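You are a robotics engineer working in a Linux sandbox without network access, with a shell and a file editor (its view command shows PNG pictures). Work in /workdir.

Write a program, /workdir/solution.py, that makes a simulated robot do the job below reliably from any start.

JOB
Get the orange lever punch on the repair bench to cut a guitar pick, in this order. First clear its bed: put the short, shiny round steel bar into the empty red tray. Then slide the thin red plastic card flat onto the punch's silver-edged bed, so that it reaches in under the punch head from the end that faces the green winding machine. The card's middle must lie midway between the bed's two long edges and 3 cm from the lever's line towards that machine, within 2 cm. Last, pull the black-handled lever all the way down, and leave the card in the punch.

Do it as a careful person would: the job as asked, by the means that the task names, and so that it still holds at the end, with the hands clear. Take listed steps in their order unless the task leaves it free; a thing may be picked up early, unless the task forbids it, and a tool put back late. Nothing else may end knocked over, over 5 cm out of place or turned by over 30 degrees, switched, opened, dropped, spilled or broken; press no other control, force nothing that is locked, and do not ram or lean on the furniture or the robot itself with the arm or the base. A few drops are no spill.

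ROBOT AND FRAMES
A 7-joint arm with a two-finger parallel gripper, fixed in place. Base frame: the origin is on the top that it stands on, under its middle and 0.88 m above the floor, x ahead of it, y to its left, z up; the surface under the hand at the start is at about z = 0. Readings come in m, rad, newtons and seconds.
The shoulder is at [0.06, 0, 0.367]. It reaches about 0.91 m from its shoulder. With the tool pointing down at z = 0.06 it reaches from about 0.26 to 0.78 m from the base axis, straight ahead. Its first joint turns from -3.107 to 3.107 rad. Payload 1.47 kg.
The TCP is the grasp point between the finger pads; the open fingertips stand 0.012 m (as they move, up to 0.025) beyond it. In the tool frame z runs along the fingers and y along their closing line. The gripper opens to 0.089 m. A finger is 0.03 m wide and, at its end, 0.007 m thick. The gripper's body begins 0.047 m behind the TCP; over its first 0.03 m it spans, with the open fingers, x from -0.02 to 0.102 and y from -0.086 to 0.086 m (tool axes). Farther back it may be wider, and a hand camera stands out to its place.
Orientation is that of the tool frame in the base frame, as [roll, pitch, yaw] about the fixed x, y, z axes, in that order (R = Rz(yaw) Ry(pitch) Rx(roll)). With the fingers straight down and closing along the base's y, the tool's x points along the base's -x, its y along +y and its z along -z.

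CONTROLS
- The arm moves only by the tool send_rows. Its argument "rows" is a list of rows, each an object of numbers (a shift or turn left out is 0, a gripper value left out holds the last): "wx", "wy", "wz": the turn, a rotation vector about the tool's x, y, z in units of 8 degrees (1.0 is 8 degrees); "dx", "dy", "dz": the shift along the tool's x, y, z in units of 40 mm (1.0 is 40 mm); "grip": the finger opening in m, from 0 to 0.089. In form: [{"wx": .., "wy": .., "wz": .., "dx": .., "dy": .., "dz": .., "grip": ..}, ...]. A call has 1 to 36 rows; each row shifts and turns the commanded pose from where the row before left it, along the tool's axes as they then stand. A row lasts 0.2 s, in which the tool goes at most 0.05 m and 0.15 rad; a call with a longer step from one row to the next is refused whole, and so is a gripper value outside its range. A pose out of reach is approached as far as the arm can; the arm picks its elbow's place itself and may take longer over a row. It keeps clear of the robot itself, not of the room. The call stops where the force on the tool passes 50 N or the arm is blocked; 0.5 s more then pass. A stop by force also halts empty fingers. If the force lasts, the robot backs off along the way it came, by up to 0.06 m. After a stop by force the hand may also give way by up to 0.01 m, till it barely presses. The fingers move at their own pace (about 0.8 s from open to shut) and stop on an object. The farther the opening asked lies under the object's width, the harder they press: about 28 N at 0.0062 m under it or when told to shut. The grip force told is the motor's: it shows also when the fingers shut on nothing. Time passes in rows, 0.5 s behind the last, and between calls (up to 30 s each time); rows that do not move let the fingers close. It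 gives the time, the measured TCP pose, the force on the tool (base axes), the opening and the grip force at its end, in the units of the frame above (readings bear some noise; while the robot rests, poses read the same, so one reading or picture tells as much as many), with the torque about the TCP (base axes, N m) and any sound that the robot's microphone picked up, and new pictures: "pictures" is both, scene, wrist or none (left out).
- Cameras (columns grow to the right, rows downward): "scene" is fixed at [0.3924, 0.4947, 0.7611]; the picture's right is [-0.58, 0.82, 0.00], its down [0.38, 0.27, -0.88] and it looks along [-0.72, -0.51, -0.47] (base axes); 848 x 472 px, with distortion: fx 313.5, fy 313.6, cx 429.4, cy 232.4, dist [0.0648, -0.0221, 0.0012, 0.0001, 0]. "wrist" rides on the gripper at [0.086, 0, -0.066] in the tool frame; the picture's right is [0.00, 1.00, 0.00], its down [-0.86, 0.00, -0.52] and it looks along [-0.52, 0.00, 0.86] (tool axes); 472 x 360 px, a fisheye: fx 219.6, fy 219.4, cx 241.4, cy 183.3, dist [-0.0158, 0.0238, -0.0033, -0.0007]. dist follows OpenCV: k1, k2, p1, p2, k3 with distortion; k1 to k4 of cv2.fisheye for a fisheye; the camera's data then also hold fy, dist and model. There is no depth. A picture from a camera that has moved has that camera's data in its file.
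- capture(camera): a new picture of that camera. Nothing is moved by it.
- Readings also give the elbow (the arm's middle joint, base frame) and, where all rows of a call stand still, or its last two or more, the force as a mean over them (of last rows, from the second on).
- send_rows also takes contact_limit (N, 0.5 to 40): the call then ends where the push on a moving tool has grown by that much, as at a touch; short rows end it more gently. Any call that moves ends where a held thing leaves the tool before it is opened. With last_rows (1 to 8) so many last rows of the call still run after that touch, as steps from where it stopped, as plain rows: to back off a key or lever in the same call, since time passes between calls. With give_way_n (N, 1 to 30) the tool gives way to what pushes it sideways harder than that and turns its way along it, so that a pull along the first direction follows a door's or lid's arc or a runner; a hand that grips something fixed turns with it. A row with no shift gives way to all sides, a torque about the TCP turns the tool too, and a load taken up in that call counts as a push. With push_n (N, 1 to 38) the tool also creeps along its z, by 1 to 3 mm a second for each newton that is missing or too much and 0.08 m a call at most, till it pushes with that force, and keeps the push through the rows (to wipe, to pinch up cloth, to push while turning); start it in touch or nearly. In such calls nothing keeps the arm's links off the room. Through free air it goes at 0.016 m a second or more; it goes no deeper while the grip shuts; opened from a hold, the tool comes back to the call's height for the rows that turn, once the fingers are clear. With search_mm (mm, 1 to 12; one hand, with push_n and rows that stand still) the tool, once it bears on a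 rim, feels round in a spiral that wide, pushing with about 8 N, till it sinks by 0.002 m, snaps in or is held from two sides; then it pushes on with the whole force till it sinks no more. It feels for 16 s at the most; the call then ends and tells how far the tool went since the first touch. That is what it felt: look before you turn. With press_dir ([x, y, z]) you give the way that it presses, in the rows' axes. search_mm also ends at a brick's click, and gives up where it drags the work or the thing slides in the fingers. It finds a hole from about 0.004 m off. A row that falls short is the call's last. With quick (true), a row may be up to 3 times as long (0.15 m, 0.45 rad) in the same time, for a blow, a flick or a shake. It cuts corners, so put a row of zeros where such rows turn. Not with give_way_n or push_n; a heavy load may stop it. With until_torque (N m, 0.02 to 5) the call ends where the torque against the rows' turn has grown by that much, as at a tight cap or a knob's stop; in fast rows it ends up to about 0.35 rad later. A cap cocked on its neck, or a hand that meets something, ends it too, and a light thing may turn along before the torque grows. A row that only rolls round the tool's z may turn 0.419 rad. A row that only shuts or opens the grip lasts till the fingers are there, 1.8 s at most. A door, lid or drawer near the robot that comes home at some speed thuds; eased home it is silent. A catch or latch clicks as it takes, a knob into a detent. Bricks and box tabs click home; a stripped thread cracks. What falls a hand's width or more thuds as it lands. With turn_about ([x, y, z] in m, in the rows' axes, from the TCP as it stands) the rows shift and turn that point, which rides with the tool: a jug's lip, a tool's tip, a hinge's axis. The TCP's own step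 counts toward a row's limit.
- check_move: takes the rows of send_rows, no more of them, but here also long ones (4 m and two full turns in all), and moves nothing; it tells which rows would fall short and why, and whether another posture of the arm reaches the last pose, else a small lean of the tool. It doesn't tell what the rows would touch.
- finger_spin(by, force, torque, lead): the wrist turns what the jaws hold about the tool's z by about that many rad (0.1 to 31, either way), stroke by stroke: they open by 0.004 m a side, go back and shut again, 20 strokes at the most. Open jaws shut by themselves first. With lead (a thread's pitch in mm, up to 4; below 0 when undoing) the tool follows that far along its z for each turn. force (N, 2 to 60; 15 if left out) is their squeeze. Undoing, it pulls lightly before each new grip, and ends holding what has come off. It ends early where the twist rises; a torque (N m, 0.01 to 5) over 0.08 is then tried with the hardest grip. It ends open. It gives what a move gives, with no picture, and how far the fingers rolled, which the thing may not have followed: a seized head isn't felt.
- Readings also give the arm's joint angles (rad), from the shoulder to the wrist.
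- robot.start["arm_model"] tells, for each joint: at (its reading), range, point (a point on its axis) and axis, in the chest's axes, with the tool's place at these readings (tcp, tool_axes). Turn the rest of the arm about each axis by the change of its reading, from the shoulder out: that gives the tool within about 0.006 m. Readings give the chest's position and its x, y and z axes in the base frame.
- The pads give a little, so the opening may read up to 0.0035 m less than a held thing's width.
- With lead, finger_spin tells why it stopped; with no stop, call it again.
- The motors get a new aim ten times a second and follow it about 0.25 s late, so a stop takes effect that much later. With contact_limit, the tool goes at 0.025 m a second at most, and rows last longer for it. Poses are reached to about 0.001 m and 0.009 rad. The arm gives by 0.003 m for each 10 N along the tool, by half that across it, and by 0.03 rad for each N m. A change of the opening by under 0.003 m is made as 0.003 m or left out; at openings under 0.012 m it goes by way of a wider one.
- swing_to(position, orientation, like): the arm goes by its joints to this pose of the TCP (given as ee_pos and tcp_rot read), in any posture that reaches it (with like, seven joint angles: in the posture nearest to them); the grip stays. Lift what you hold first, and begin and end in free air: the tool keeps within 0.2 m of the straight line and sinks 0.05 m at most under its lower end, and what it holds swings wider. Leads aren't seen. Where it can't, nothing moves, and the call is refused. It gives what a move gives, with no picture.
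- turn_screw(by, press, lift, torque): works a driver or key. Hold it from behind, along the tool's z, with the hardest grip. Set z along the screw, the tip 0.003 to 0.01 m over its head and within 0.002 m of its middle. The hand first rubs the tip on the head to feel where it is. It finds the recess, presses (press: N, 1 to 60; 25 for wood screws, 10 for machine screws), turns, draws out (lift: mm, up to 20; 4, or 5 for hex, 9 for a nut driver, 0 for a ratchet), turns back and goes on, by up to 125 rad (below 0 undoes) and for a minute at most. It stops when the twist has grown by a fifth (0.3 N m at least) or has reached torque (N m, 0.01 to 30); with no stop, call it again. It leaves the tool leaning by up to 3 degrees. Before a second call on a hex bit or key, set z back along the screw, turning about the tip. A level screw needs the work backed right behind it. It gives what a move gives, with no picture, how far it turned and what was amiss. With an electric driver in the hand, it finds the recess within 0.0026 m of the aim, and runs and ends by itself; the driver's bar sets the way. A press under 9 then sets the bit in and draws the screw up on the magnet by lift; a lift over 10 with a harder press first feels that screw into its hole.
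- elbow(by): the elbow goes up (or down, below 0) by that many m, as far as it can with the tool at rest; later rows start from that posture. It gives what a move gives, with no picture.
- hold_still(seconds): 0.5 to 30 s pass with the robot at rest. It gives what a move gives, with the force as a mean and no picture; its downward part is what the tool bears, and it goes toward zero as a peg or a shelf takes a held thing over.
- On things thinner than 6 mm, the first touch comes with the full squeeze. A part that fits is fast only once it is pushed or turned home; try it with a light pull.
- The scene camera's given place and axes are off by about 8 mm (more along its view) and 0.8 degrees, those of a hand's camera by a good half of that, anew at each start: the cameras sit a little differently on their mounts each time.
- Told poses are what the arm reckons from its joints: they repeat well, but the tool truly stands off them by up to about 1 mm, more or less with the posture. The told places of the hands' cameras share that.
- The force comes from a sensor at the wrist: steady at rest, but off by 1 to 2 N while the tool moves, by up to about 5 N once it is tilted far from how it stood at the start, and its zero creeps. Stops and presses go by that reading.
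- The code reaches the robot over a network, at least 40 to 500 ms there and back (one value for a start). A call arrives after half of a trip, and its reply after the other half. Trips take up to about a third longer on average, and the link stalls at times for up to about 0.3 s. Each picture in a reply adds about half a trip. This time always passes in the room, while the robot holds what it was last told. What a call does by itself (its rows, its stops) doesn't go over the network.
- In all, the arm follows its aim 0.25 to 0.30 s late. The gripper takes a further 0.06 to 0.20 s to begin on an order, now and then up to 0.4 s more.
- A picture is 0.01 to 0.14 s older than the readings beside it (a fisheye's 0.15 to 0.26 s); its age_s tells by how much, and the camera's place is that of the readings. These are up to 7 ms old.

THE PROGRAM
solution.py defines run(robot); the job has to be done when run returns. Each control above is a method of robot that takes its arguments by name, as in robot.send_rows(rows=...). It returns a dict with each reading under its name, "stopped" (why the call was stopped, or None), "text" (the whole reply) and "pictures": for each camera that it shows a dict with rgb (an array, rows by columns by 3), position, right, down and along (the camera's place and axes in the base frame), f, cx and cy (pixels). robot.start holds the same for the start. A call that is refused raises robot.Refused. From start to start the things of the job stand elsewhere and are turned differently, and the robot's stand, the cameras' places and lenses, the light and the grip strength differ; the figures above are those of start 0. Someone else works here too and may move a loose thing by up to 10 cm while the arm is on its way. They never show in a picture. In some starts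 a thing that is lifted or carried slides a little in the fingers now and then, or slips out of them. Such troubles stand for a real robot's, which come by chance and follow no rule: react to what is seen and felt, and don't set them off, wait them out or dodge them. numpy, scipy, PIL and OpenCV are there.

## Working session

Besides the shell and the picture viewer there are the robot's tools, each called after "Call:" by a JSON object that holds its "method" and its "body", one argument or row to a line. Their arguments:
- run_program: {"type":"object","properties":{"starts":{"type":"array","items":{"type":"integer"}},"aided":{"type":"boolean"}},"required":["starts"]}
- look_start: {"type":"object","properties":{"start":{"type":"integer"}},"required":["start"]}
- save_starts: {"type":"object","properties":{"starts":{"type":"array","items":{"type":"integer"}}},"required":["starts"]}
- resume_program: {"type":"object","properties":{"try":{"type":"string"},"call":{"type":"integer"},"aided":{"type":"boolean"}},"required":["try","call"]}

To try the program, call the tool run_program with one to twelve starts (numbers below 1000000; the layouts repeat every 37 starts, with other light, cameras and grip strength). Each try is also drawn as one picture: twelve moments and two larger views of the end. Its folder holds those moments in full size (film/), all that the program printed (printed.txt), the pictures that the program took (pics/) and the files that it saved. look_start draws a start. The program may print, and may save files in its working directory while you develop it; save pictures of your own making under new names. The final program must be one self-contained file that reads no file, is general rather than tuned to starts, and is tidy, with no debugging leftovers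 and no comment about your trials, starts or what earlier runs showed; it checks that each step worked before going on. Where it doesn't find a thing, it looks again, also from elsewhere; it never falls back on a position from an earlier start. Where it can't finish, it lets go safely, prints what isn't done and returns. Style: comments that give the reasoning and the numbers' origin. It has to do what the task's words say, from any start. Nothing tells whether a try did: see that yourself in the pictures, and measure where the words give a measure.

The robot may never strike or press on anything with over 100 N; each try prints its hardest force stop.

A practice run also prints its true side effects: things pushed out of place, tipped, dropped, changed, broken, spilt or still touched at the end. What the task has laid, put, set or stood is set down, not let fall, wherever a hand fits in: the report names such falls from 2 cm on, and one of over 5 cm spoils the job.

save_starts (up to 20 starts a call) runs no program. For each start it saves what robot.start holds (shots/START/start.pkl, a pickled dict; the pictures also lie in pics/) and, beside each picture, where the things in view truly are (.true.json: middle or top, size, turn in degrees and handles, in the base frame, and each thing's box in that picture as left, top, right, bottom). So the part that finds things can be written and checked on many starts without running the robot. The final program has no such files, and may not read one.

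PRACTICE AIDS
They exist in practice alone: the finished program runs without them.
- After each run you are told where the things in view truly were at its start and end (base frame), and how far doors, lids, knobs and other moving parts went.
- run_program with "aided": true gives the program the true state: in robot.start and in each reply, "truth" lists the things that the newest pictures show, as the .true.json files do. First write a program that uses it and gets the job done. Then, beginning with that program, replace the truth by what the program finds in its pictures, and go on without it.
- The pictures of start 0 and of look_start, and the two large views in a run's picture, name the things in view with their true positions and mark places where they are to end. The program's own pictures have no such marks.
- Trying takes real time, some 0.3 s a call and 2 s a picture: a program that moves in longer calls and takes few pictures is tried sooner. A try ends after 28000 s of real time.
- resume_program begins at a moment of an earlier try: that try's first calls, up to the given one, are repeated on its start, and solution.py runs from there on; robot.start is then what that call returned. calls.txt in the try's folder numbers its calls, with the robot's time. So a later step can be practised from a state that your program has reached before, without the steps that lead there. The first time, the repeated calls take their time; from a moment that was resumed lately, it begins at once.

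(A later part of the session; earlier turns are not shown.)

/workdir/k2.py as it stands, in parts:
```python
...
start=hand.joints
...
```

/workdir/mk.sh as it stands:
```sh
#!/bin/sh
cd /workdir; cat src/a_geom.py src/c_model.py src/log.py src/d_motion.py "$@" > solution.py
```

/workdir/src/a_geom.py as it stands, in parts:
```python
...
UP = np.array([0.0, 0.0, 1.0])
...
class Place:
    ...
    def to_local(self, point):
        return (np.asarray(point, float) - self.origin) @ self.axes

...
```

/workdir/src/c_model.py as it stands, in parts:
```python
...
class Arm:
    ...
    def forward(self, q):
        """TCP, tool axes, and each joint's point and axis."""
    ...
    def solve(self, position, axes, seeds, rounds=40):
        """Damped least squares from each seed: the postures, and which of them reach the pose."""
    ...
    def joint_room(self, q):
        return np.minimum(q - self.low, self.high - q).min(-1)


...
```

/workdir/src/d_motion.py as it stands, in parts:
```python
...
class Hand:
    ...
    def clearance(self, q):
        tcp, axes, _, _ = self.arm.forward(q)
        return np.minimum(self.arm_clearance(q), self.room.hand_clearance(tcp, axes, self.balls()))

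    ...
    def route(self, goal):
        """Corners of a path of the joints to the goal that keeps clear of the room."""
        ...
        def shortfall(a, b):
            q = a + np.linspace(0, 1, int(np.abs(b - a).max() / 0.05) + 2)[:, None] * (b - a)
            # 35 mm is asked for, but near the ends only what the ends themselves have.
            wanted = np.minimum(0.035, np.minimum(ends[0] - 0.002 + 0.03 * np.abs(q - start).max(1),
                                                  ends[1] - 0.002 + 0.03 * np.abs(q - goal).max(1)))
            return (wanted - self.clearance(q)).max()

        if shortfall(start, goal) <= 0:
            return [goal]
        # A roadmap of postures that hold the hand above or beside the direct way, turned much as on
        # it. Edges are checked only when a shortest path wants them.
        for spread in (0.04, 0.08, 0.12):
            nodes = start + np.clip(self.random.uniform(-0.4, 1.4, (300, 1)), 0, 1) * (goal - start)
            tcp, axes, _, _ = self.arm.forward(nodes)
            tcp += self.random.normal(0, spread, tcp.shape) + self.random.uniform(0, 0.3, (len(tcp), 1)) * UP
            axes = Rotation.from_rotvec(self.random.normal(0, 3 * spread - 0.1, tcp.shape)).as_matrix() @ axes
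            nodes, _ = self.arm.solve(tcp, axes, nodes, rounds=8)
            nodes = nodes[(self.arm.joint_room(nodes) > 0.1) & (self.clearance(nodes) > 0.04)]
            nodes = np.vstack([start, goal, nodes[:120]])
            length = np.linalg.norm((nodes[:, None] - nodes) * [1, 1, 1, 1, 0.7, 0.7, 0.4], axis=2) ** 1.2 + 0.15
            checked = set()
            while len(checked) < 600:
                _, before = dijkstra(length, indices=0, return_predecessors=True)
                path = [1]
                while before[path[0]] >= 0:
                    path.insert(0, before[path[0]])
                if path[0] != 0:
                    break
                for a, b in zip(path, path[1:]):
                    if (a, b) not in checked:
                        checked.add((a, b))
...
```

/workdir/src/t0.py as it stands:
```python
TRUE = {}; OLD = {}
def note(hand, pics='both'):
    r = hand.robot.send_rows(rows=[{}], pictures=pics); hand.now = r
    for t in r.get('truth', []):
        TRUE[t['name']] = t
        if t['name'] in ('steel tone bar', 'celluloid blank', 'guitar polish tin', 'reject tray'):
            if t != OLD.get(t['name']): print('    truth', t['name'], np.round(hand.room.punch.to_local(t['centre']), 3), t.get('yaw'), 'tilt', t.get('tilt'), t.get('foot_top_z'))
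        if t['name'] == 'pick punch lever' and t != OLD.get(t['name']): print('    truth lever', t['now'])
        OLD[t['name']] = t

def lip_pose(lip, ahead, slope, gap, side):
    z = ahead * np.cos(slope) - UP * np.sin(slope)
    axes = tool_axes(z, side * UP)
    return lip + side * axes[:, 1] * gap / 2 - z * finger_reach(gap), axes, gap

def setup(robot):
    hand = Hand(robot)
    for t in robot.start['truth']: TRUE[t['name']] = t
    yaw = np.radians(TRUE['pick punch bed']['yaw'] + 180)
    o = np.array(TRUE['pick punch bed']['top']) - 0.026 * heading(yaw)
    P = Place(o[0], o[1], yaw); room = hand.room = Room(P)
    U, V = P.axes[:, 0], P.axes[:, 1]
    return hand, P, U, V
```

```bash
cd /workdir && ls runs/ runs/008_start5 runs/008_start5/pics runs/008_start5/film runs/004_start4/pics; cat runs/008_start5/calls.txt | head -50; cat shots/5/pics/000_scene.true.json | head -c 3500
```

```text
runs/:
002_start1
004_start4
005_start4
006_start4
007_start4
007_start5
008_start5

runs/004_start4/pics:
000_scene.json
000_scene.png
000_wrist.json
000_wrist.png
001_scene.json
001_scene.png
001_wrist.json
001_wrist.png
002_wrist.json
002_wrist.png
003_wrist.json
003_wrist.png
004_wrist.json
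004_wrist.png
006_scene.json
006_scene.png
006_wrist.json
006_wrist.png
008_wrist.json
008_wrist.png
009_wrist.json
009_wrist.png
011_scene.json
011_scene.png
011_wrist.json
011_wrist.png
012_scene.json
012_scene.png
012_wrist.json
012_wrist.png
013_scene.json
013_scene.png
013_wrist.json
013_wrist.png
014_scene.json
014_scene.png
014_wrist.json
014_wrist.png
015_scene.json
015_scene.png
015_wrist.json
015_wrist.png

runs/008_start5:
calls.txt
film
film.png
pics
printed.txt
solution.py

runs/008_start5/film:
00_0s.png
01_7s.png
02_15s.png
03_15s.png
04_19s.png
05_27s.png
06_34s.png
07_45s.png
08_50s.png
09_51s.png
10_57s.png
11_58s.png

runs/008_start5/pics:
000_scene.json
000_scene.png
000_wrist.json
000_wrist.png
005_scene.json
005_scene.png
005_wrist.json
005_wrist.png
011_scene.json
011_scene.png
011_wrist.json
011_wrist.png
013_scene.json
013_scene.png
013_wrist.json
013_wrist.png
019_scene.json
019_scene.png
019_wrist.json
019_wrist.png
031_scene.json
031_scene.png
031_wrist.json
031_wrist.png
036_scene.json
036_scene.png
036_wrist.json
036_wrist.png
039_scene.json
039_scene.png
039_wrist.json
039_wrist.png
041_scene.json
041_scene.png
041_wrist.json
041_wrist.png
1 1.4 s send_rows
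2 4.9 s swing_to
3 7.3 s swing_to
4 8.2 s send_rows
5 9.9 s send_rows
6 11.6 s send_rows
7 13.1 s send_rows
8 14.6 s send_rows
9 15.5 s send_rows
10 18.6 s send_rows
11 19.5 s send_rows
12 20.8 s send_rows
13 22.5 s send_rows
14 24.0 s send_rows
15 25.9 s send_rows
16 26.8 s send_rows
17 28.1 s send_rows
18 30.3 s swing_to
19 31.7 s swing_to
20 33.9 s swing_to
21 35.6 s swing_to
22 37.7 s send_rows
23 39.4 s send_rows
24 42.1 s send_rows
25 44.2 s send_rows
26 45.1 s send_rows
27 46.6 s send_rows
28 48.2 s send_rows
29 50.4 s send_rows
30 51.2 s send_rows
31 53.3 s send_rows
32 54.2 s send_rows
33 55.1 s send_rows
34 56.4 s send_rows
35 57.3 s send_rows
{"time_s": 0.0, "things": [{"name": "steel tone bar", "centre": [0.172, -0.446, 0.05], "size": [0.07, 0.022, 0.02], "yaw": -14.0, "tilt": 0, "foot_top_z": [0.04, 0.06], "box": [433, 360, 460, 389]}, {"name": "reject tray", "centre": [0.197, -0.158, 0.015], "size": [0.13, 0.1, 0.03], "yaw": 164.0, "tilt": 0, "foot_top_z": [0.0, 0.03], "box": [325, 258, 392, 321]}, {"name": "celluloid blank", "centre": [0.0, -0.2, 0.022], "size": [0.086, 0.055, 0.001], "yaw": -90.0, "tilt": 0, "foot_top_z": [0.021, 0.022], "box": [279, 342, 327, 391]}, {"name": "pick punch bed", "top": [0.166, -0.44, 0.04], "size": [0.092, 0.061], "yaw": 180.0}, {"name": "pick punch lever", "centre": [0.14, -0.385, 0.155], "handles": [[0.14, -0.295, 0.19]], "moves": "turns", "axis": [-1.0, 0.0, 0.0], "pivot": [0.14, -0.53, 0.13], "now": -0.0, "shut_open": [0.0, 27.0], "box": [349, 296, 485, 430]}, {"name": "pickup winder crank", "centre": [0.378, -0.43, 0.122], "handles": [[0.364, -0.43, 0.14]], "moves": "turns", "axis": [1.0, 0.0, 0.0], "pivot": [0.4, -0.43, 0.09], "now": 0.0, "shut_open": [0.0, 360.0], "box": [490, 273, 506, 290]}, {"name": "pickup bobbin",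 "centre": [0.518, -0.42, 0.1], "moves": "turns", "axis": [1.0, 0.0, 0.0], "pivot": [0.5, -0.42, 0.1], "now": -0.0, "shut_open": [0.0, 360.0], "box": [509, 229, 543, 249]}]}
```

View /workdir/start0/pics/000_scene.png

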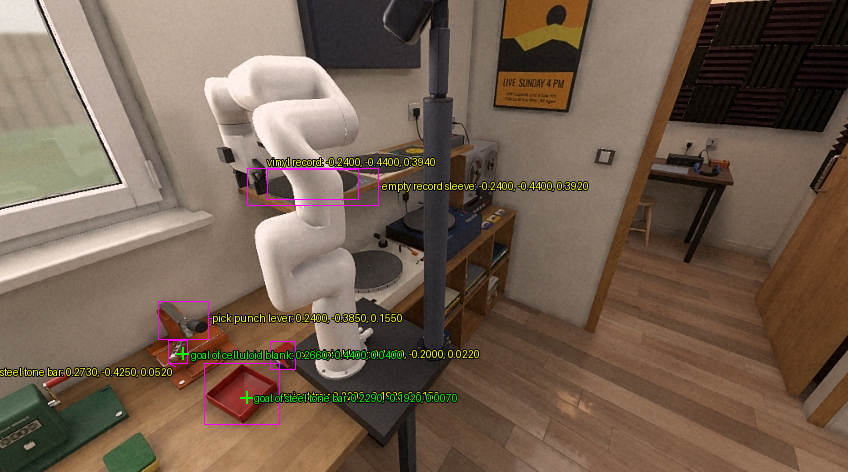

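View /workdir/runs/008_start5/film.png

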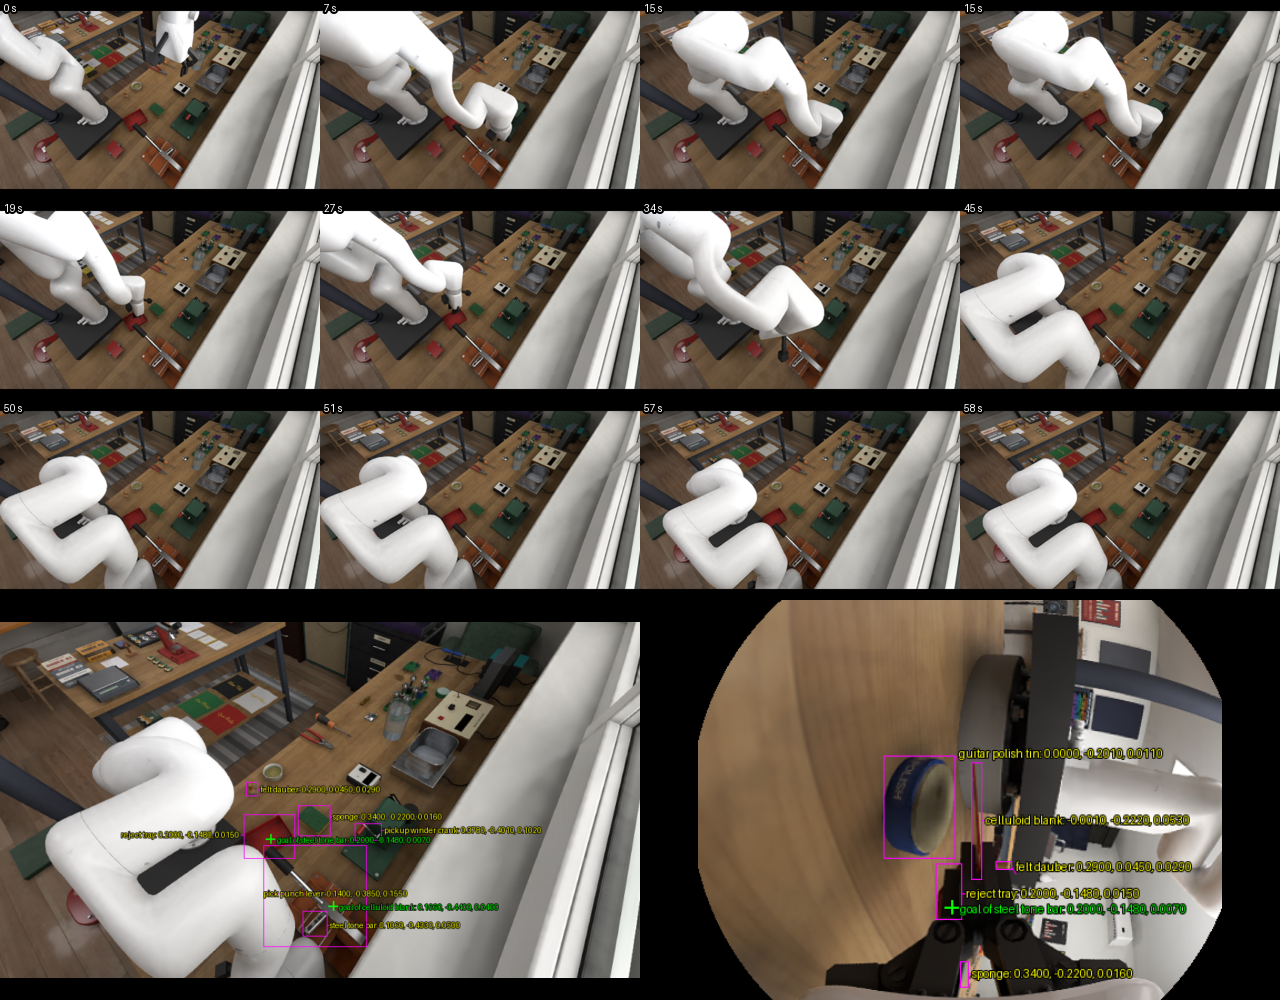

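```bash
cd /workdir && cat sheet.py tab.py && python3 tab.py && d=runs/008_start5/pics && python3 sheet.py v/a.png 1.3 3 $d/000_wrist.png $d/005_wrist.png $d/011_wrist.png $d/019_wrist.png $d/031_wrist.png $d/041_wrist.png
```

```text
import sys,cv2,glob,numpy as np
# sheet.py out scale cols files...
out,sc,cols=sys.argv[1],float(sys.argv[2]),int(sys.argv[3])
T=[]
for f in sys.argv[4:]:
    im=cv2.imread(f); im=cv2.resize(im,None,fx=sc,fy=sc,interpolation=cv2.INTER_CUBIC if sc>1 else cv2.INTER_AREA)
    cv2.putText(im,'/'.join(f.split('/')[-3::2])[:-4],(4,16),0,0.5,(0,255,255),1); T.append(im)
h=max(t.shape[0] for t in T); w=max(t.shape[1] for t in T)
T=[cv2.copyMakeBorder(t,0,h-t.shape[0],0,w-t.shape[1],0) for t in T]
while len(T)%cols: T.append(T[0]*0)
cv2.imwrite(out,np.vstack([np.hstack(T[k:k+cols]) for k in range(0,len(T),cols)]))
import pickle, json, numpy as np
for i in range(37):
    s=pickle.load(open(f'shots/{i}/start.pkl','rb'))
    T={}
    for c in ('scene','wrist'):
        for t in json.load(open(f'shots/{i}/pics/000_{c}.true.json'))['things']: T[t['name']]=t
    def g(n):
        t=T.get(n)
        if not t: return '--'
        return f"{t.get('centre',t.get('top'))} y{t.get('yaw')} {t.get('size','')}"
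    l=T.get('pick punch lever',{})
    print(i,'ee',s['ee_pos'],s['tcp_rot'],'cam',s['pictures']['scene']['position'], 'chest', s['chest position'])
    print('    bar',g('steel tone bar'),'tray',g('reject tray'),'\n    card',g('celluloid blank'),'bed',g('pick punch bed'),l.get('pivot'),l.get('handles'),l.get('shut_open'), [k for k in T if k not in ('steel tone bar','reject tray','celluloid blank','pick punch bed','pick punch lever')])
0 ee [-0.0311, -0.4313, 0.441] [3.141, 0.0, 3.141] cam [0.3924 0.4947 0.7611] chest [-0.0001, 0.0, 0.3671]
    bar [0.273, -0.425, 0.052] y53.0 [0.07, 0.022, 0.02] tray [0.229, -0.192, 0.015] y-81.0 [0.13, 0.1, 0.03] 
    card [0.1, -0.2, 0.022] y-90.0 [0.086, 0.055, 0.001] bed [0.266, -0.44, 0.04] y180.0 [0.092, 0.061] [0.24, -0.53, 0.13] [[0.24, -0.295, 0.19]] [0.0, 27.0] ['vinyl record', 'empty record sleeve']
1 ee [0.2535, -0.4212, 0.5101] [-3.14, 0.0, -3.141] cam [0.4043 0.6417 0.7533] chest [-0.0, 0.0001, 0.367]
    bar [0.286, -0.461, 0.052] y80.0 [0.07, 0.022, 0.02] tray [0.214, -0.199, 0.015] y-180.0 [0.13, 0.1, 0.03] 
    card [0.1, -0.2, 0.022] y-90.0 [0.086, 0.055, 0.001] bed [0.266, -0.44, 0.04] y-180.0 [0.092, 0.061] [0.24, -0.53, 0.13] [[0.24, -0.295, 0.19]] [0.0, 27.0] ['pickup winder crank']
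2 ee [0.1944, -0.389, 0.4963] [3.142, 0.0, -3.141] cam [0.401  0.4903 0.762 ] chest [-0.0001, 0.0002, 0.367]
    bar [0.228, -0.435, 0.052] y86.0 [0.07, 0.022, 0.02] tray [0.263, -0.254, 0.015] y-7.0 [0.13, 0.1, 0.03] 
    card [0.05, -0.2, 0.022] y-90.0 [0.086, 0.055, 0.001] bed [0.216, -0.44, 0.04] y-180.0 [0.092, 0.061] [0.19, -0.53, 0.13] [[0.19, -0.295, 0.19]] [0.0, 27.0] ['pickup winder crank']
3 ee [0.3016, 0.108, 0.5282] [3.14, 0.0, -3.14] cam [0.3946 0.6422 0.6015] chest [0.0001, 0.0001, 0.3669]
    bar [0.513, -0.125, 0.052] y-5.0 [0.07, 0.022, 0.02] tray [0.339, 0.11, 0.015] y-19.0 [0.13, 0.1, 0.03] 
    card [0.212, -0.071, 0.022] y-45.0 [0.086, 0.055, 0.001] bed [0.499, -0.123, 0.04] y-135.0 [0.092, 0.061] [0.545, -0.205, 0.13] [[0.378, -0.039, 0.19]] [0.0, 27.0] []
4 ee [0.3493, -0.2344, 0.4928] [3.141, 0.0, -3.142] cam [ 0.2178 -0.4941  0.7576] chest [-0.0001, -0.0, 0.367]
    bar [0.273, -0.436, 0.05] y-14.0 [0.07, 0.022, 0.02] tray [0.424, -0.078, 0.015] y82.0 [0.13, 0.1, 0.03] 
    card [0.1, -0.2, 0.022] y-90.0 [0.086, 0.055, 0.001] bed [0.266, -0.44, 0.04] y180.0 [0.092, 0.061] [0.24, -0.53, 0.13] [[0.24, -0.295, 0.19]] [0.0, 27.0] ['pickup winder crank']
5 ee [0.3329, -0.3212, 0.4677] [-3.142, 0.0, 3.14] cam [ 0.0544 -0.4963  0.7573] chest [0.0001, 0.0001, 0.3671]
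    bar [0.172, -0.446, 0.05] y-14.0 [0.07, 0.022, 0.02] tray [0.197, -0.158, 0.015] y164.0 [0.13, 0.1, 0.03] 
    card [0.0, -0.2, 0.022] y-90.0 [0.086, 0.055, 0.001] bed [0.166, -0.44, 0.04] y180.0 [0.092, 0.061] [0.14, -0.53, 0.13] [[0.14, -0.295, 0.19]] [0.0, 27.0] ['pickup winder crank', 'pickup bobbin']
6 ee [0.3455, -0.1638, 0.4438] [3.141, 0.0, 3.141] cam [ 0.2237 -0.4964  0.7569] chest [-0.0, 0.0, 0.3669]
    bar [0.228, -0.458, 0.052] y120.0 [0.07, 0.022, 0.02] tray [0.255, -0.216, 0.015] y84.0 [0.13, 0.1, 0.03] 
    card [0.05, -0.2, 0.022] y-90.0 [0.086, 0.055, 0.001] bed [0.216, -0.44, 0.04] y-180.0 [0.092, 0.061] [0.19, -0.53, 0.13] [[0.19, -0.295, 0.19]] [0.0, 27.0] ['pickup winder crank', 'sponge']
7 ee [0.4017, -0.1507, 0.4683] [-3.138, 0.002, 3.138] cam [ 0.2184 -0.4945  0.7493] chest [-0.0, -0.0003, 0.3671]
    bar [0.298, -0.439, 0.053] y-93.0 [0.07, 0.022, 0.02] tray [0.274, -0.157, 0.015] y-9.0 [0.13, 0.1, 0.03] 
    card [0.1, -0.2, 0.022] y-90.0 [0.086, 0.055, 0.001] bed [0.266, -0.44, 0.04] y180.0 [0.092, 0.061] [0.24, -0.53, 0.13] [[0.24, -0.295, 0.19]] [0.0, 27.0] []
8 ee [0.2176, -0.3861, 0.5285] [-3.142, 0.0, 3.142] cam [0.4036 0.4922 0.7521] chest [0.0, -0.0001, 0.3671]
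    bar [0.285, -0.44, 0.053] y-90.0 [0.07, 0.022, 0.02] tray [0.252, -0.258, 0.015] y87.0 [0.13, 0.1, 0.03] 
    card [0.1, -0.2, 0.022] y-90.0 [0.086, 0.055, 0.001] bed [0.266, -0.44, 0.04] y-180.0 [0.092, 0.061] [0.24, -0.53, 0.13] [[0.24, -0.295, 0.19]] [0.0, 27.0] []
9 ee [0.3562, -0.1182, 0.5181] [-3.142, 0.0, 3.141] cam [0.4037 0.4911 0.602 ] chest [-0.0001, 0.0002, 0.3669]
    bar [0.276, -0.455, 0.052] y65.0 [0.07, 0.022, 0.02] tray [0.437, -0.07, 0.015] y178.0 [0.13, 0.1, 0.03] 
    card [0.1, -0.2, 0.022] y-90.0 [0.086, 0.055, 0.001] bed [0.266, -0.44, 0.04] y180.0 [0.092, 0.061] [0.24, -0.53, 0.13] [[0.24, -0.295, 0.19]] [0.0, 27.0] []
10 ee [0.1068, -0.5104, 0.4513] [3.142, -0.002, -3.142] cam [0.403  0.6423 0.7516] chest [0.0001, 0.0, 0.3669]
    bar [0.285, -0.44, 0.053] y-90.0 [0.07, 0.022, 0.02] tray [0.299, -0.252, 0.015] y100.0 [0.13, 0.1, 0.03] 
    card [0.1, -0.2, 0.022] y-90.0 [0.086, 0.055, 0.001] bed [0.266, -0.44, 0.04] y-180.0 [0.092, 0.061] [0.24, -0.53, 0.13] [[0.24, -0.295, 0.19]] [0.0, 27.0] ['vinyl record', 'empty record sleeve']
11 ee [0.3179, -0.0398, 0.4999] [-3.141, 0.0, -3.141] cam [0.0515 0.6411 0.6006] chest [-0.0001, -0.0, 0.3671]
    bar [0.428, 0.274, 0.052] y-126.0 [0.07, 0.022, 0.02] tray [0.278, 0.256, 0.015] y95.0 [0.13, 0.1, 0.03] 
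    card [0.2, 0.1, 0.022] y0.0 [0.086, 0.055, 0.001] bed [0.44, 0.266, 0.04] y-90.0 [0.092, 0.061] [0.53, 0.24, 0.13] [[0.295, 0.24, 0.19]] [0.0, 27.0] ['vinyl record', 'empty record sleeve']
12 ee [-0.0101, -0.4157, 0.5333] [3.141, -0.002, -3.141] cam [ 0.3928 -0.4986  0.7505] chest [0.0, 0.0001, 0.3669]
    bar [0.185, -0.44, 0.053] y-90.0 [0.07, 0.022, 0.02] tray [0.295, -0.095, 0.015] y-177.0 [0.13, 0.1, 0.03] 
    card [0.0, -0.2, 0.022] y-90.0 [0.086, 0.055, 0.001] bed [0.166, -0.44, 0.04] y180.0 [0.092, 0.061] [0.14, -0.53, 0.13] [[0.14, -0.295, 0.19]] [0.0, 27.0] ['vinyl record', 'empty record sleeve']
13 ee [-0.045, -0.4607, 0.5292] [3.141, 0.0, -3.142] cam [0.3925 0.4955 0.7603] chest [0.0001, -0.0002, 0.367]
    bar [0.279, -0.433, 0.052] y50.0 [0.07, 0.022, 0.02] tray [0.267, -0.192, 0.015] y-158.0 [0.13, 0.1, 0.03] 
    card [0.1, -0.2, 0.022] y-90.0 [0.086, 0.055, 0.001] bed [0.266, -0.44, 0.04] y180.0 [0.092, 0.061] [0.24, -0.53, 0.13] [[0.24, -0.295, 0.19]] [0.0, 27.0] ['vinyl record', 'empty record sleeve']
14 ee [0.0055, -0.4445, 0.497] [3.14, -0.002, -3.141] cam [ 0.2168 -0.4976  0.7483] chest [0.0001, 0.0001, 0.3669]
    bar [0.285, -0.44, 0.053] y-90.0 [0.07, 0.022, 0.02] tray [0.26, -0.24, 0.015] y37.0 [0.13, 0.1, 0.03] 
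    card [0.1, -0.2, 0.022] y-90.0 [0.086, 0.055, 0.001] bed [0.266, -0.44, 0.04] y180.0 [0.092, 0.061] [0.24, -0.53, 0.13] [[0.24, -0.295, 0.19]] [0.0, 27.0] ['vinyl record', 'empty record sleeve']
15 ee [0.2744, -0.2977, 0.4564] [-3.141, 0.0, -3.14] cam [0.3955 0.4925 0.5922] chest [0.0, -0.0001, 0.367]
    bar [0.513, -0.109, 0.053] y-45.0 [0.07, 0.022, 0.02] tray [0.333, 0.06, 0.015] y-72.0 [0.13, 0.1, 0.03] 
    card [0.212, -0.071, 0.022] y-45.0 [0.086, 0.055, 0.001] bed [0.499, -0.123, 0.04] y-135.0 [0.092, 0.061] [0.545, -0.205, 0.13] [[0.378, -0.039, 0.19]] [0.0, 27.0] ['vinyl record', 'empty record sleeve']
16 ee [0.0341, -0.461, 0.4443] [3.14, 0.0, 3.14] cam [0.4015 0.4915 0.7521] chest [-0.0, -0.0002, 0.3671]
    bar [0.285, -0.44, 0.053] y-90.0 [0.07, 0.022, 0.02] tray [0.316, -0.191, 0.015] y-170.0 [0.13, 0.1, 0.03] 
    card [0.1, -0.2, 0.022] y-90.0 [0.086, 0.055, 0.001] bed [0.266, -0.44, 0.04] y180.0 [0.092, 0.061] [0.24, -0.53, 0.13] [[0.24, -0.295, 0.19]] [0.0, 27.0] ['vinyl record', 'empty record sleeve']
17 ee [0.1557, -0.4057, 0.4876] [-3.14, 0.003, 3.142] cam [ 0.3961 -0.4964  0.7491] chest [-0.0001, 0.0001, 0.3671]
    bar [0.235, -0.44, 0.053] y-90.0 [0.07, 0.022, 0.02] tray [0.242, -0.184, 0.015] y-92.0 [0.13, 0.1, 0.03] 
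    card [0.05, -0.2, 0.022] y-90.0 [0.086, 0.055, 0.001] bed [0.216, -0.44, 0.04] y180.0 [0.092, 0.061] [0.19, -0.53, 0.13] [[0.19, -0.295, 0.19]] [0.0, 27.0] []
18 ee [0.3283, -0.3258, 0.4812] [3.141, 0.0, -3.141] cam [0.3929 0.494  0.5932] chest [-0.0001, -0.0001, 0.3671]
    bar [0.285, -0.44, 0.053] y-90.0 [0.07, 0.022, 0.02] tray [0.206, -0.227, 0.015] y-90.0 [0.13, 0.1, 0.03] 
    card [0.1, -0.2, 0.022] y-90.0 [0.086, 0.055, 0.001] bed [0.266, -0.44, 0.04] y180.0 [0.092, 0.061] [0.24, -0.53, 0.13] [[0.24, -0.295, 0.19]] [0.0, 27.0] ['pickup winder crank']
19 ee [0.0442, -0.3557, 0.5154] [3.142, 0.0, 3.142] cam [0.3935 0.4946 0.7599] chest [-0.0001, -0.0001, 0.367]
    bar [0.279, -0.458, 0.052] y123.0 [0.07, 0.022, 0.02] tray [0.302, -0.247, 0.015] y50.0 [0.13, 0.1, 0.03] 
    card [0.1, -0.2, 0.022] y-90.0 [0.086, 0.055, 0.001] bed [0.266, -0.44, 0.04] y180.0 [0.092, 0.061] [0.24, -0.53, 0.13] [[0.24, -0.295, 0.19]] [0.0, 27.0] ['vinyl record', 'empty record sleeve']
20 ee [0.3181, -0.0393, 0.4882] [3.141, 0.0, -3.14] cam [0.2278 0.6444 0.6017] chest [-0.0001, -0.0001, 0.367]
    bar [0.522, -0.124, 0.052] y108.0 [0.07, 0.022, 0.02] tray [0.296, 0.076, 0.015] y-144.0 [0.13, 0.1, 0.03] 
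    card [0.212, -0.071, 0.022] y-45.0 [0.086, 0.055, 0.001] bed [0.499, -0.123, 0.04] y-135.0 [0.092, 0.061] [0.545, -0.205, 0.13] [[0.378, -0.039, 0.19]] [0.0, 27.0] []
21 ee [0.26, -0.3026, 0.4794] [-3.142, 0.0, 3.141] cam [ 0.3923 -0.5003  0.7589] chest [-0.0001, -0.0, 0.3672]
    bar [0.223, -0.46, 0.052] y126.0 [0.07, 0.022, 0.02] tray [0.204, -0.167, 0.015] y-93.0 [0.13, 0.1, 0.03] 
    card [0.05, -0.2, 0.022] y-90.0 [0.086, 0.055, 0.001] bed [0.216, -0.44, 0.04] y-180.0 [0.092, 0.061] [0.19, -0.53, 0.13] [[0.19, -0.295, 0.19]] [0.0, 27.0] ['pickup winder crank']
22 ee [0.35, -0.2942, 0.47] [-3.141, 0.0, -3.142] cam [0.4023 0.4925 0.751 ] chest [0.0, 0.0, 0.367]
    bar [0.526, -0.125, 0.052] y31.0 [0.07, 0.022, 0.02] tray [0.298, 0.168, 0.015] y-44.0 [0.13, 0.1, 0.03] 
    card [0.212, -0.071, 0.022] y-45.0 [0.086, 0.055, 0.001] bed [0.499, -0.123, 0.04] y-135.0 [0.092, 0.061] [0.545, -0.205, 0.13] [[0.378, -0.039, 0.19]] [0.0, 27.0] ['vinyl record', 'empty record sleeve']
23 ee [0.3121, -0.0735, 0.5154] [-3.142, -0.002, 3.141] cam [0.214  0.6429 0.5932] chest [0.0, -0.0, 0.367]
    bar [0.287, -0.427, 0.052] y98.0 [0.07, 0.022, 0.02] tray [0.223, -0.199, 0.015] y17.0 [0.13, 0.1, 0.03] 
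    card [0.1, -0.2, 0.022] y-90.0 [0.086, 0.055, 0.001] bed [0.266, -0.44, 0.04] y180.0 [0.092, 0.061] [0.24, -0.53, 0.13] [[0.24, -0.295, 0.19]] [0.0, 27.0] []
24 ee [-0.0507, -0.3695, 0.4336] [-3.141, 0.0, 3.14] cam [ 0.2187 -0.4999  0.7477] chest [0.0001, 0.0002, 0.367]
    bar [0.285, -0.44, 0.053] y-90.0 [0.07, 0.022, 0.02] tray [0.256, -0.263, 0.015] y160.0 [0.13, 0.1, 0.03] 
    card [0.1, -0.2, 0.022] y-90.0 [0.086, 0.055, 0.001] bed [0.266, -0.44, 0.04] y180.0 [0.092, 0.061] [0.24, -0.53, 0.13] [[0.24, -0.295, 0.19]] [0.0, 27.0] ['vinyl record', 'empty record sleeve']
25 ee [0.2147, -0.4621, 0.4557] [-3.141, 0.0, -3.141] cam [0.4001 0.491  0.6007] chest [0.0, 0.0001, 0.367]
    bar [0.29, -0.461, 0.053] y65.0 [0.07, 0.022, 0.02] tray [0.453, -0.094, 0.015] y-7.0 [0.13, 0.1, 0.03] 
    card [0.1, -0.2, 0.022] y-90.0 [0.086, 0.055, 0.001] bed [0.266, -0.44, 0.04] y-180.0 [0.092, 0.061] [0.24, -0.53, 0.13] [[0.24, -0.295, 0.19]] [0.0, 27.0] ['pickup winder crank']
26 ee [0.4153, -0.1199, 0.4936] [-3.14, 0.0, 3.14] cam [ 0.2238 -0.495   0.7496] chest [0.0, 0.0, 0.367]
    bar [0.285, -0.44, 0.053] y-90.0 [0.07, 0.022, 0.02] tray [0.27, -0.22, 0.015] y131.0 [0.13, 0.1, 0.03] 
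    card [0.1, -0.2, 0.022] y-90.0 [0.086, 0.055, 0.001] bed [0.266, -0.44, 0.04] y180.0 [0.092, 0.061] [0.24, -0.53, 0.13] [[0.24, -0.295, 0.19]] [0.0, 27.0] []
27 ee [0.2696, -0.3155, 0.4687] [3.14, 0.0, -3.134] cam [ 0.2234 -0.497   0.7486] chest [-0.0001, -0.0002, 0.3669]
    bar [0.285, -0.44, 0.053] y-90.0 [0.07, 0.022, 0.02] tray [0.246, -0.222, 0.015] y172.0 [0.13, 0.1, 0.03] 
    card [0.1, -0.2, 0.022] y-90.0 [0.086, 0.055, 0.001] bed [0.266, -0.44, 0.04] y-180.0 [0.092, 0.061] [0.24, -0.53, 0.13] [[0.24, -0.295, 0.19]] [0.0, 27.0] ['pickup winder crank']
28 ee [0.1809, -0.4187, 0.5058] [-3.14, 0.0, 3.141] cam [0.4008 0.4913 0.7522] chest [0.0001, -0.0, 0.3671]
    bar [0.285, -0.44, 0.053] y-90.0 [0.07, 0.022, 0.02] tray [0.233, -0.251, 0.015] y-119.0 [0.13, 0.1, 0.03] 
    card [0.1, -0.2, 0.022] y-90.0 [0.086, 0.055, 0.001] bed [0.266, -0.44, 0.04] y-180.0 [0.092, 0.061] [0.24, -0.53, 0.13] [[0.24, -0.295, 0.19]] [0.0, 27.0] ['vinyl record', 'empty record sleeve']
29 ee [0.4264, -0.1862, 0.506] [3.141, 0.0, 3.14] cam [ 0.0531 -0.4944  0.7578] chest [0.0001, -0.0001, 0.3669]
    bar [0.176, -0.433, 0.052] y66.0 [0.07, 0.022, 0.02] tray [0.258, -0.072, 0.015] y-29.0 [0.13, 0.1, 0.03] 
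    card [0.0, -0.2, 0.022] y-90.0 [0.086, 0.055, 0.001] bed [0.166, -0.44, 0.04] y-180.0 [0.092, 0.061] [0.14, -0.53, 0.13] [[0.14, -0.295, 0.19]] [0.0, 27.0] []
30 ee [0.2651, -0.3469, 0.5291] [-3.141, 0.0, 3.141] cam [0.4057 0.6425 0.5933] chest [0.0001, 0.0001, 0.3671]
    bar [0.524, -0.129, 0.053] y62.0 [0.07, 0.022, 0.02] tray [0.32, 0.141, 0.015] y45.0 [0.13, 0.1, 0.03] 
    card [0.212, -0.071, 0.022] y-45.0 [0.086, 0.055, 0.001] bed [0.499, -0.123, 0.04] y-135.0 [0.092, 0.061] [0.544, -0.205, 0.13] [[0.378, -0.039, 0.19]] [0.0, 27.0] ['vinyl record', 'empty record sleeve']
31 ee [0.377, -0.1061, 0.5354] [3.141, 0.0, 3.14] cam [0.3937 0.4922 0.5951] chest [0.0001, -0.0, 0.367]
    bar [0.285, -0.44, 0.053] y-90.0 [0.07, 0.022, 0.02] tray [0.238, -0.249, 0.015] y146.0 [0.13, 0.1, 0.03] 
    card [0.1, -0.2, 0.022] y-90.0 [0.086, 0.055, 0.001] bed [0.266, -0.44, 0.04] y180.0 [0.092, 0.061] [0.24, -0.53, 0.13] [[0.24, -0.295, 0.19]] [0.0, 27.0] []
32 ee [0.2905, -0.3514, 0.5254] [3.142, 0.0, 3.141] cam [0.3991 0.6403 0.7543] chest [0.0, 0.0001, 0.3669]
    bar [0.285, -0.44, 0.053] y-90.0 [0.07, 0.022, 0.02] tray [0.482, -0.08, 0.015] y95.0 [0.13, 0.1, 0.03] 
    card [0.1, -0.2, 0.022] y-90.0 [0.086, 0.055, 0.001] bed [0.266, -0.44, 0.04] y-180.0 [0.092, 0.061] [0.24, -0.53, 0.13] [[0.24, -0.295, 0.19]] [0.0, 27.0] []
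33 ee [0.3621, -0.2172, 0.4537] [3.141, 0.0, -3.141] cam [0.0579 0.4957 0.6008] chest [0.0, 0.0001, 0.3671]
    bar [0.527, -0.122, 0.052] y-7.0 [0.07, 0.022, 0.02] tray [0.272, 0.127, 0.015] y-48.0 [0.13, 0.1, 0.03] 
    card [0.212, -0.071, 0.022] y-45.0 [0.086, 0.055, 0.001] bed [0.499, -0.123, 0.04] y-135.0 [0.092, 0.061] [0.544, -0.205, 0.13] [[0.378, -0.039, 0.19]] [0.0, 27.0] ['vinyl record', 'empty record sleeve']
34 ee [0.2607, -0.2864, 0.4892] [-3.141, 0.0, 3.141] cam [0.0472 0.4911 0.5934] chest [-0.0001, -0.0002, 0.3669]
    bar [0.513, -0.11, 0.053] y-45.0 [0.07, 0.022, 0.02] tray [0.329, 0.004, 0.015] y77.0 [0.13, 0.1, 0.03] 
    card [0.212, -0.071, 0.022] y-45.0 [0.086, 0.055, 0.001] bed [0.499, -0.123, 0.04] y-135.0 [0.092, 0.061] [0.544, -0.205, 0.13] [[0.378, -0.039, 0.19]] [0.0, 27.0] ['vinyl record', 'empty record sleeve']
35 ee [0.2787, -0.3658, 0.5025] [3.142, 0.0, 3.142] cam [ 0.0522 -0.4953  0.7569] chest [-0.0001, -0.0001, 0.3671]
    bar [0.187, -0.432, 0.052] y-177.0 [0.07, 0.022, 0.02] tray [0.141, -0.238, 0.015] y-108.0 [0.13, 0.1, 0.03] 
    card [0.0, -0.2, 0.022] y-90.0 [0.086, 0.055, 0.001] bed [0.166, -0.44, 0.04] y-180.0 [0.092, 0.061] [0.14, -0.53, 0.13] [[0.14, -0.295, 0.19]] [0.0, 27.0] ['pickup winder crank']
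36 ee [0.2497, -0.2801, 0.5127] [-3.14, 0.0, 3.142] cam [ 0.2228 -0.4955  0.757 ] chest [0.0, -0.0, 0.3671]
    bar [0.284, -0.425, 0.052] y-118.0 [0.07, 0.022, 0.02] tray [0.297, -0.253, 0.015] y-11.0 [0.13, 0.1, 0.03] 
    card [0.1, -0.2, 0.022] y-90.0 [0.086, 0.055, 0.001] bed [0.266, -0.44, 0.04] y180.0 [0.092, 0.061] [0.24, -0.53, 0.13] [[0.24, -0.295, 0.19]] [0.0, 27.0] []
```

View /workdir/v/a.png

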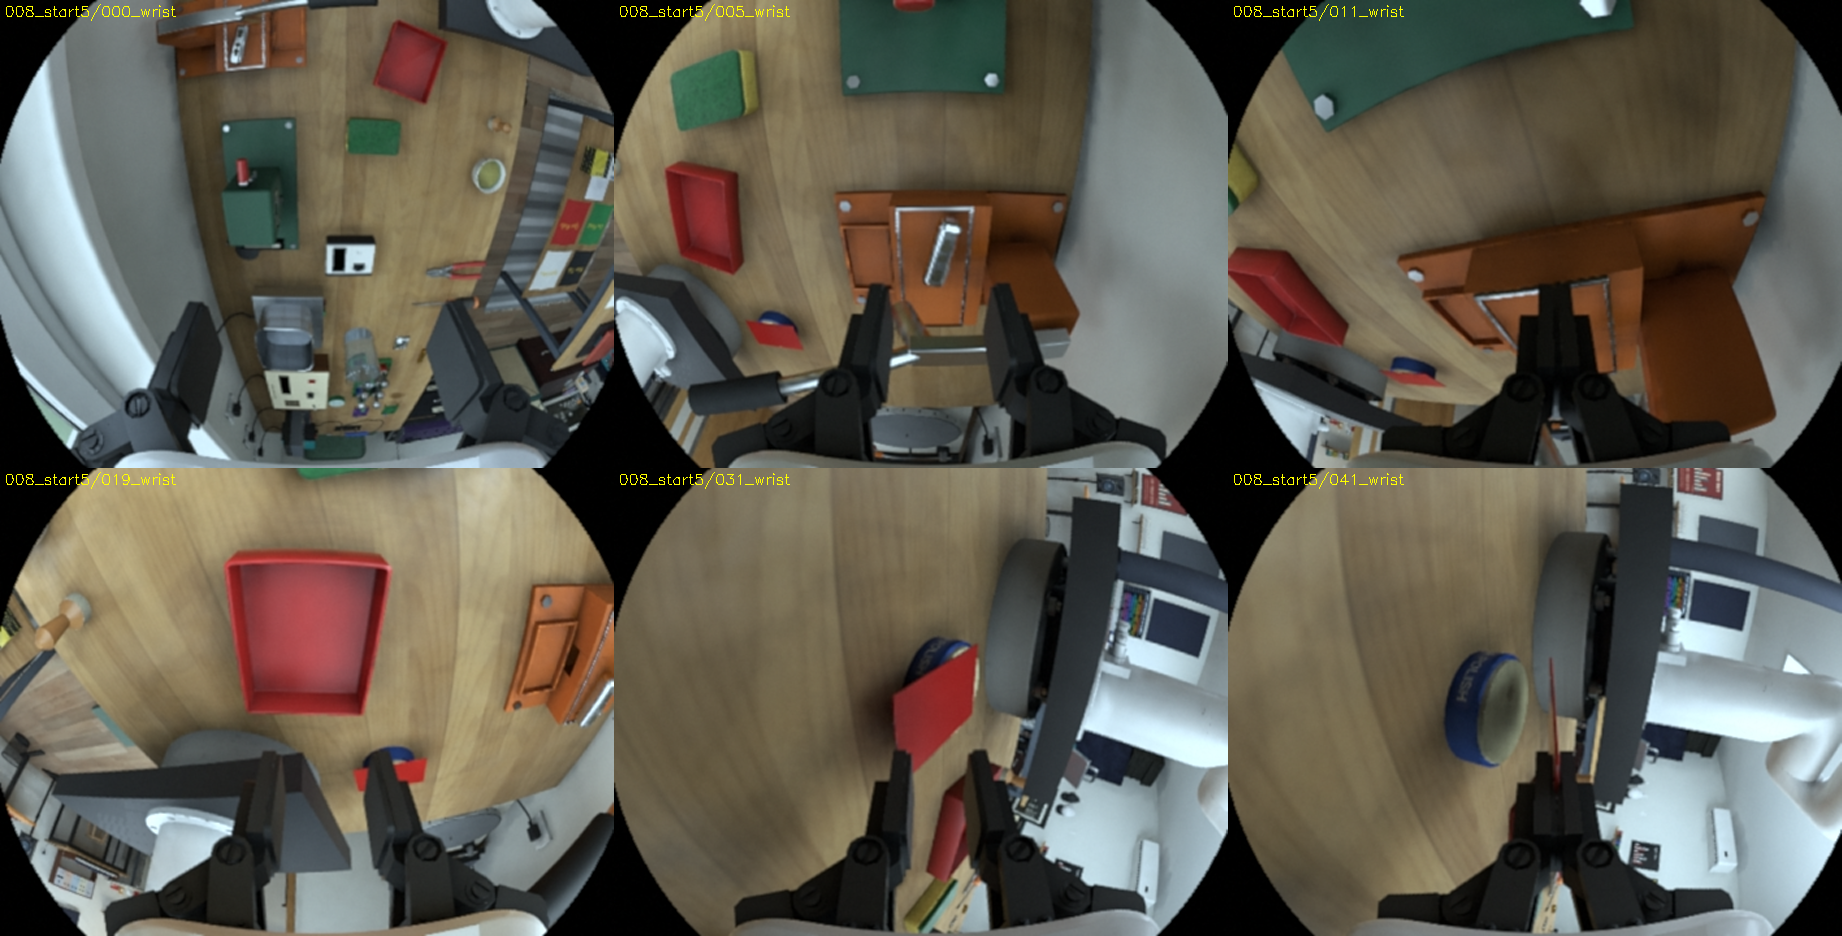

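```bash
cd /workdir && python3 k2.py; nproc; python3 -c "
import pickle
s=pickle.load(open('shots/4/start.pkl','rb'))
print(s['arm_model']); print(s['text'])"
```

```text
[-0.84356974  0.83078006  0.09377485  1.41118134 -0.54945339  1.50412556
  1.02077816] 0.173239291459489
[(0.029, 'bench'), (0.038, 'stand'), (0.042, 'bed block'), (0.054, 'punch foot')]
[(0.052, 'window sill'), (0.062, 'column of the arm'), (0.068, 'lever arm'), (0.072, 'column')]
[(0.015, 'winder crank'), (0.029, 'punch head'), (0.034, 'column'), (0.037, 'bed block')]
[(0.061, 'window sill'), (0.062, 'column of the arm'), (0.116, 'wall'), (0.164, 'winder crank')]
15
43
78
no clear way for the arm
0.900775671005249
2
{'at': [-0.66776, -0.33301, -0.00995, 1.90066, -0.00349, 1.57376, 2.4644], 'range': [[-3.05433, 3.05433], [-2.02458, 2.05949], [-3.05433, 3.05433], [-0.05236, 3.15905], [-3.05433, 3.05433], [-1.65806, 3.10669], [-3.05433, 3.05433]], 'point': [[0.06, 0.0, 0.0], [0.06, 0.0, 0.0], [-0.0152, 0.0593, 0.2769], [0.0234, 0.0282, 0.2941], [0.29, -0.1865, 0.3727], [0.29, -0.1865, 0.3727], [0.3492, -0.2342, 0.2757]], 'axis': [[0.0, 0.0, 1.0], [0.6193, 0.7852, 0.0], [-0.2566, 0.2024, 0.9451], [0.6267, 0.7793, 0.0033], [0.7793, -0.6267, 0.0031], [0.6267, 0.7793, -0.0002], [0.0, -0.0003, -1.0]], 'slides': [False, False, False, False, False, False, False], 'tcp': [0.3492, -0.2342, 0.1259], 'tool_axes': [[-1.0, 0.0001, 0.0], [0.0001, 1.0, -0.0003], [0.0, -0.0003, -1.0]]}
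clock: 0.0
ee_pos: [0.3493, -0.2344, 0.4928]
tcp_rot: [3.141, 0.0, -3.142]
ft_force: [0.0, 0.0, 0.0]
ft_torque: [0.0, 0.0, 0.0]
finger_gap: 0.0888
grasp_force: 0.0
joint angles: [-0.668, -0.333, -0.01, 1.901, -0.003, 1.574, 2.464]
elbow: [0.023, 0.028, 0.661]
chest position: [-0.0001, -0.0, 0.367]
chest axes: [[1.0, -0.0002, 0.0], [0.0002, 1.0, 0.0], [0.0, 0.0, 1.0]]
```

```bash
cd /workdir && python3 - <<'E'
s=open('src/d_motion.py').read()
old=s[s.index("        # A roadmap of postures"):s.index("            length = np.linalg.norm")]
new='''        # A roadmap of postures that hold the hand above or beside the direct way, turned much as on
        # it, and of some close to the ends, which may lie in narrow places. Edges are checked only
        # when a shortest path wants them.
        for spread in (0.04, 0.08, 0.12):
            share = np.r_[np.tile([0.0, 1.0], 30), np.clip(self.random.uniform(-0.3, 1.3, 300), 0, 1)]
            scale = np.r_[np.full(60, 0.35), np.ones(300)][:, None]
            nodes = start + share[:, None] * (goal - start)
            tcp, axes, _, _ = self.arm.forward(nodes)
            tcp += scale * (self.random.normal(0, spread, tcp.shape) + self.random.uniform(0, 0.3, (360, 1)) * UP)
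            axes = Rotation.from_rotvec(scale * self.random.normal(0, 3 * spread - 0.1, tcp.shape)).as_matrix() @ axes
            nodes, _ = self.arm.solve(tcp, axes, nodes, rounds=8)
            nodes = nodes[(self.arm.joint_room(nodes) > 0.1) & (self.clearance(nodes) > 0.036)]
            nodes = np.vstack([start, goal, nodes[:150]])
'''
s=s.replace(old,new)
s=s.replace("0.03 * np.abs(q - start)","0.02 * np.abs(q - start)").replace("0.03 * np.abs(q - goal)","0.02 * np.abs(q - goal)")
open('src/d_motion.py','w').write(s)
E
./mk.sh src/t0.py src/t2.py; cat >> k2.py <<'E'
for q in hand.route(g):
    t,R,_,_=hand.arm.forward(q); print(np.round(P.to_local(t[0]),3), np.round(P.axes.T@R[0][:,2],2), hand.clearance(q))
E
python3 k2.py
```

```text
[-0.84356974  0.83078006  0.09377485  1.41118134 -0.54945339  1.50412556
  1.02077816] 0.173239291459489
[(0.029, 'bench'), (0.038, 'stand'), (0.042, 'bed block'), (0.054, 'punch foot')]
[(0.052, 'window sill'), (0.062, 'column of the arm'), (0.068, 'lever arm'), (0.072, 'column')]
[(0.015, 'winder crank'), (0.029, 'punch head'), (0.034, 'column'), (0.037, 'bed block')]
[(0.061, 'window sill'), (0.062, 'column of the arm'), (0.116, 'wall'), (0.164, 'winder crank')]
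15
43
78
[array([-1.38840311,  0.56751756, -0.18892126,  2.04439674,  0.04645278,
        1.78627381,  1.49698381]), array([-1.33356316,  0.42333346, -0.16543228,  2.16339063,  0.08951158,
        1.79854435,  1.57239488]), array([-1.29596287,  0.27236765, -0.1553652 ,  1.99298104, -0.06131129,
        2.03455945,  1.43777091]), array([-0.79047426,  0.54286483,  0.14482071,  1.44089304, -0.47676723,
        1.77516396,  0.98574563]), array([-0.84356974,  0.83078006,  0.09377485,  1.41118134, -0.54945339,
        1.50412556,  1.02077816])]
1.2750470638275146
[-0.143  0.239  0.258] [ 0.02  0.94 -0.35] [0.05370117]
[-0.052  0.097  0.291] [-0.62  0.48 -0.62] [0.06183429]
[0.122 0.055 0.274] [-0.68  0.02 -0.74] [0.04409381]
[ 0.106 -0.     0.148] [-0.67  0.   -0.74] [0.01516406]
```

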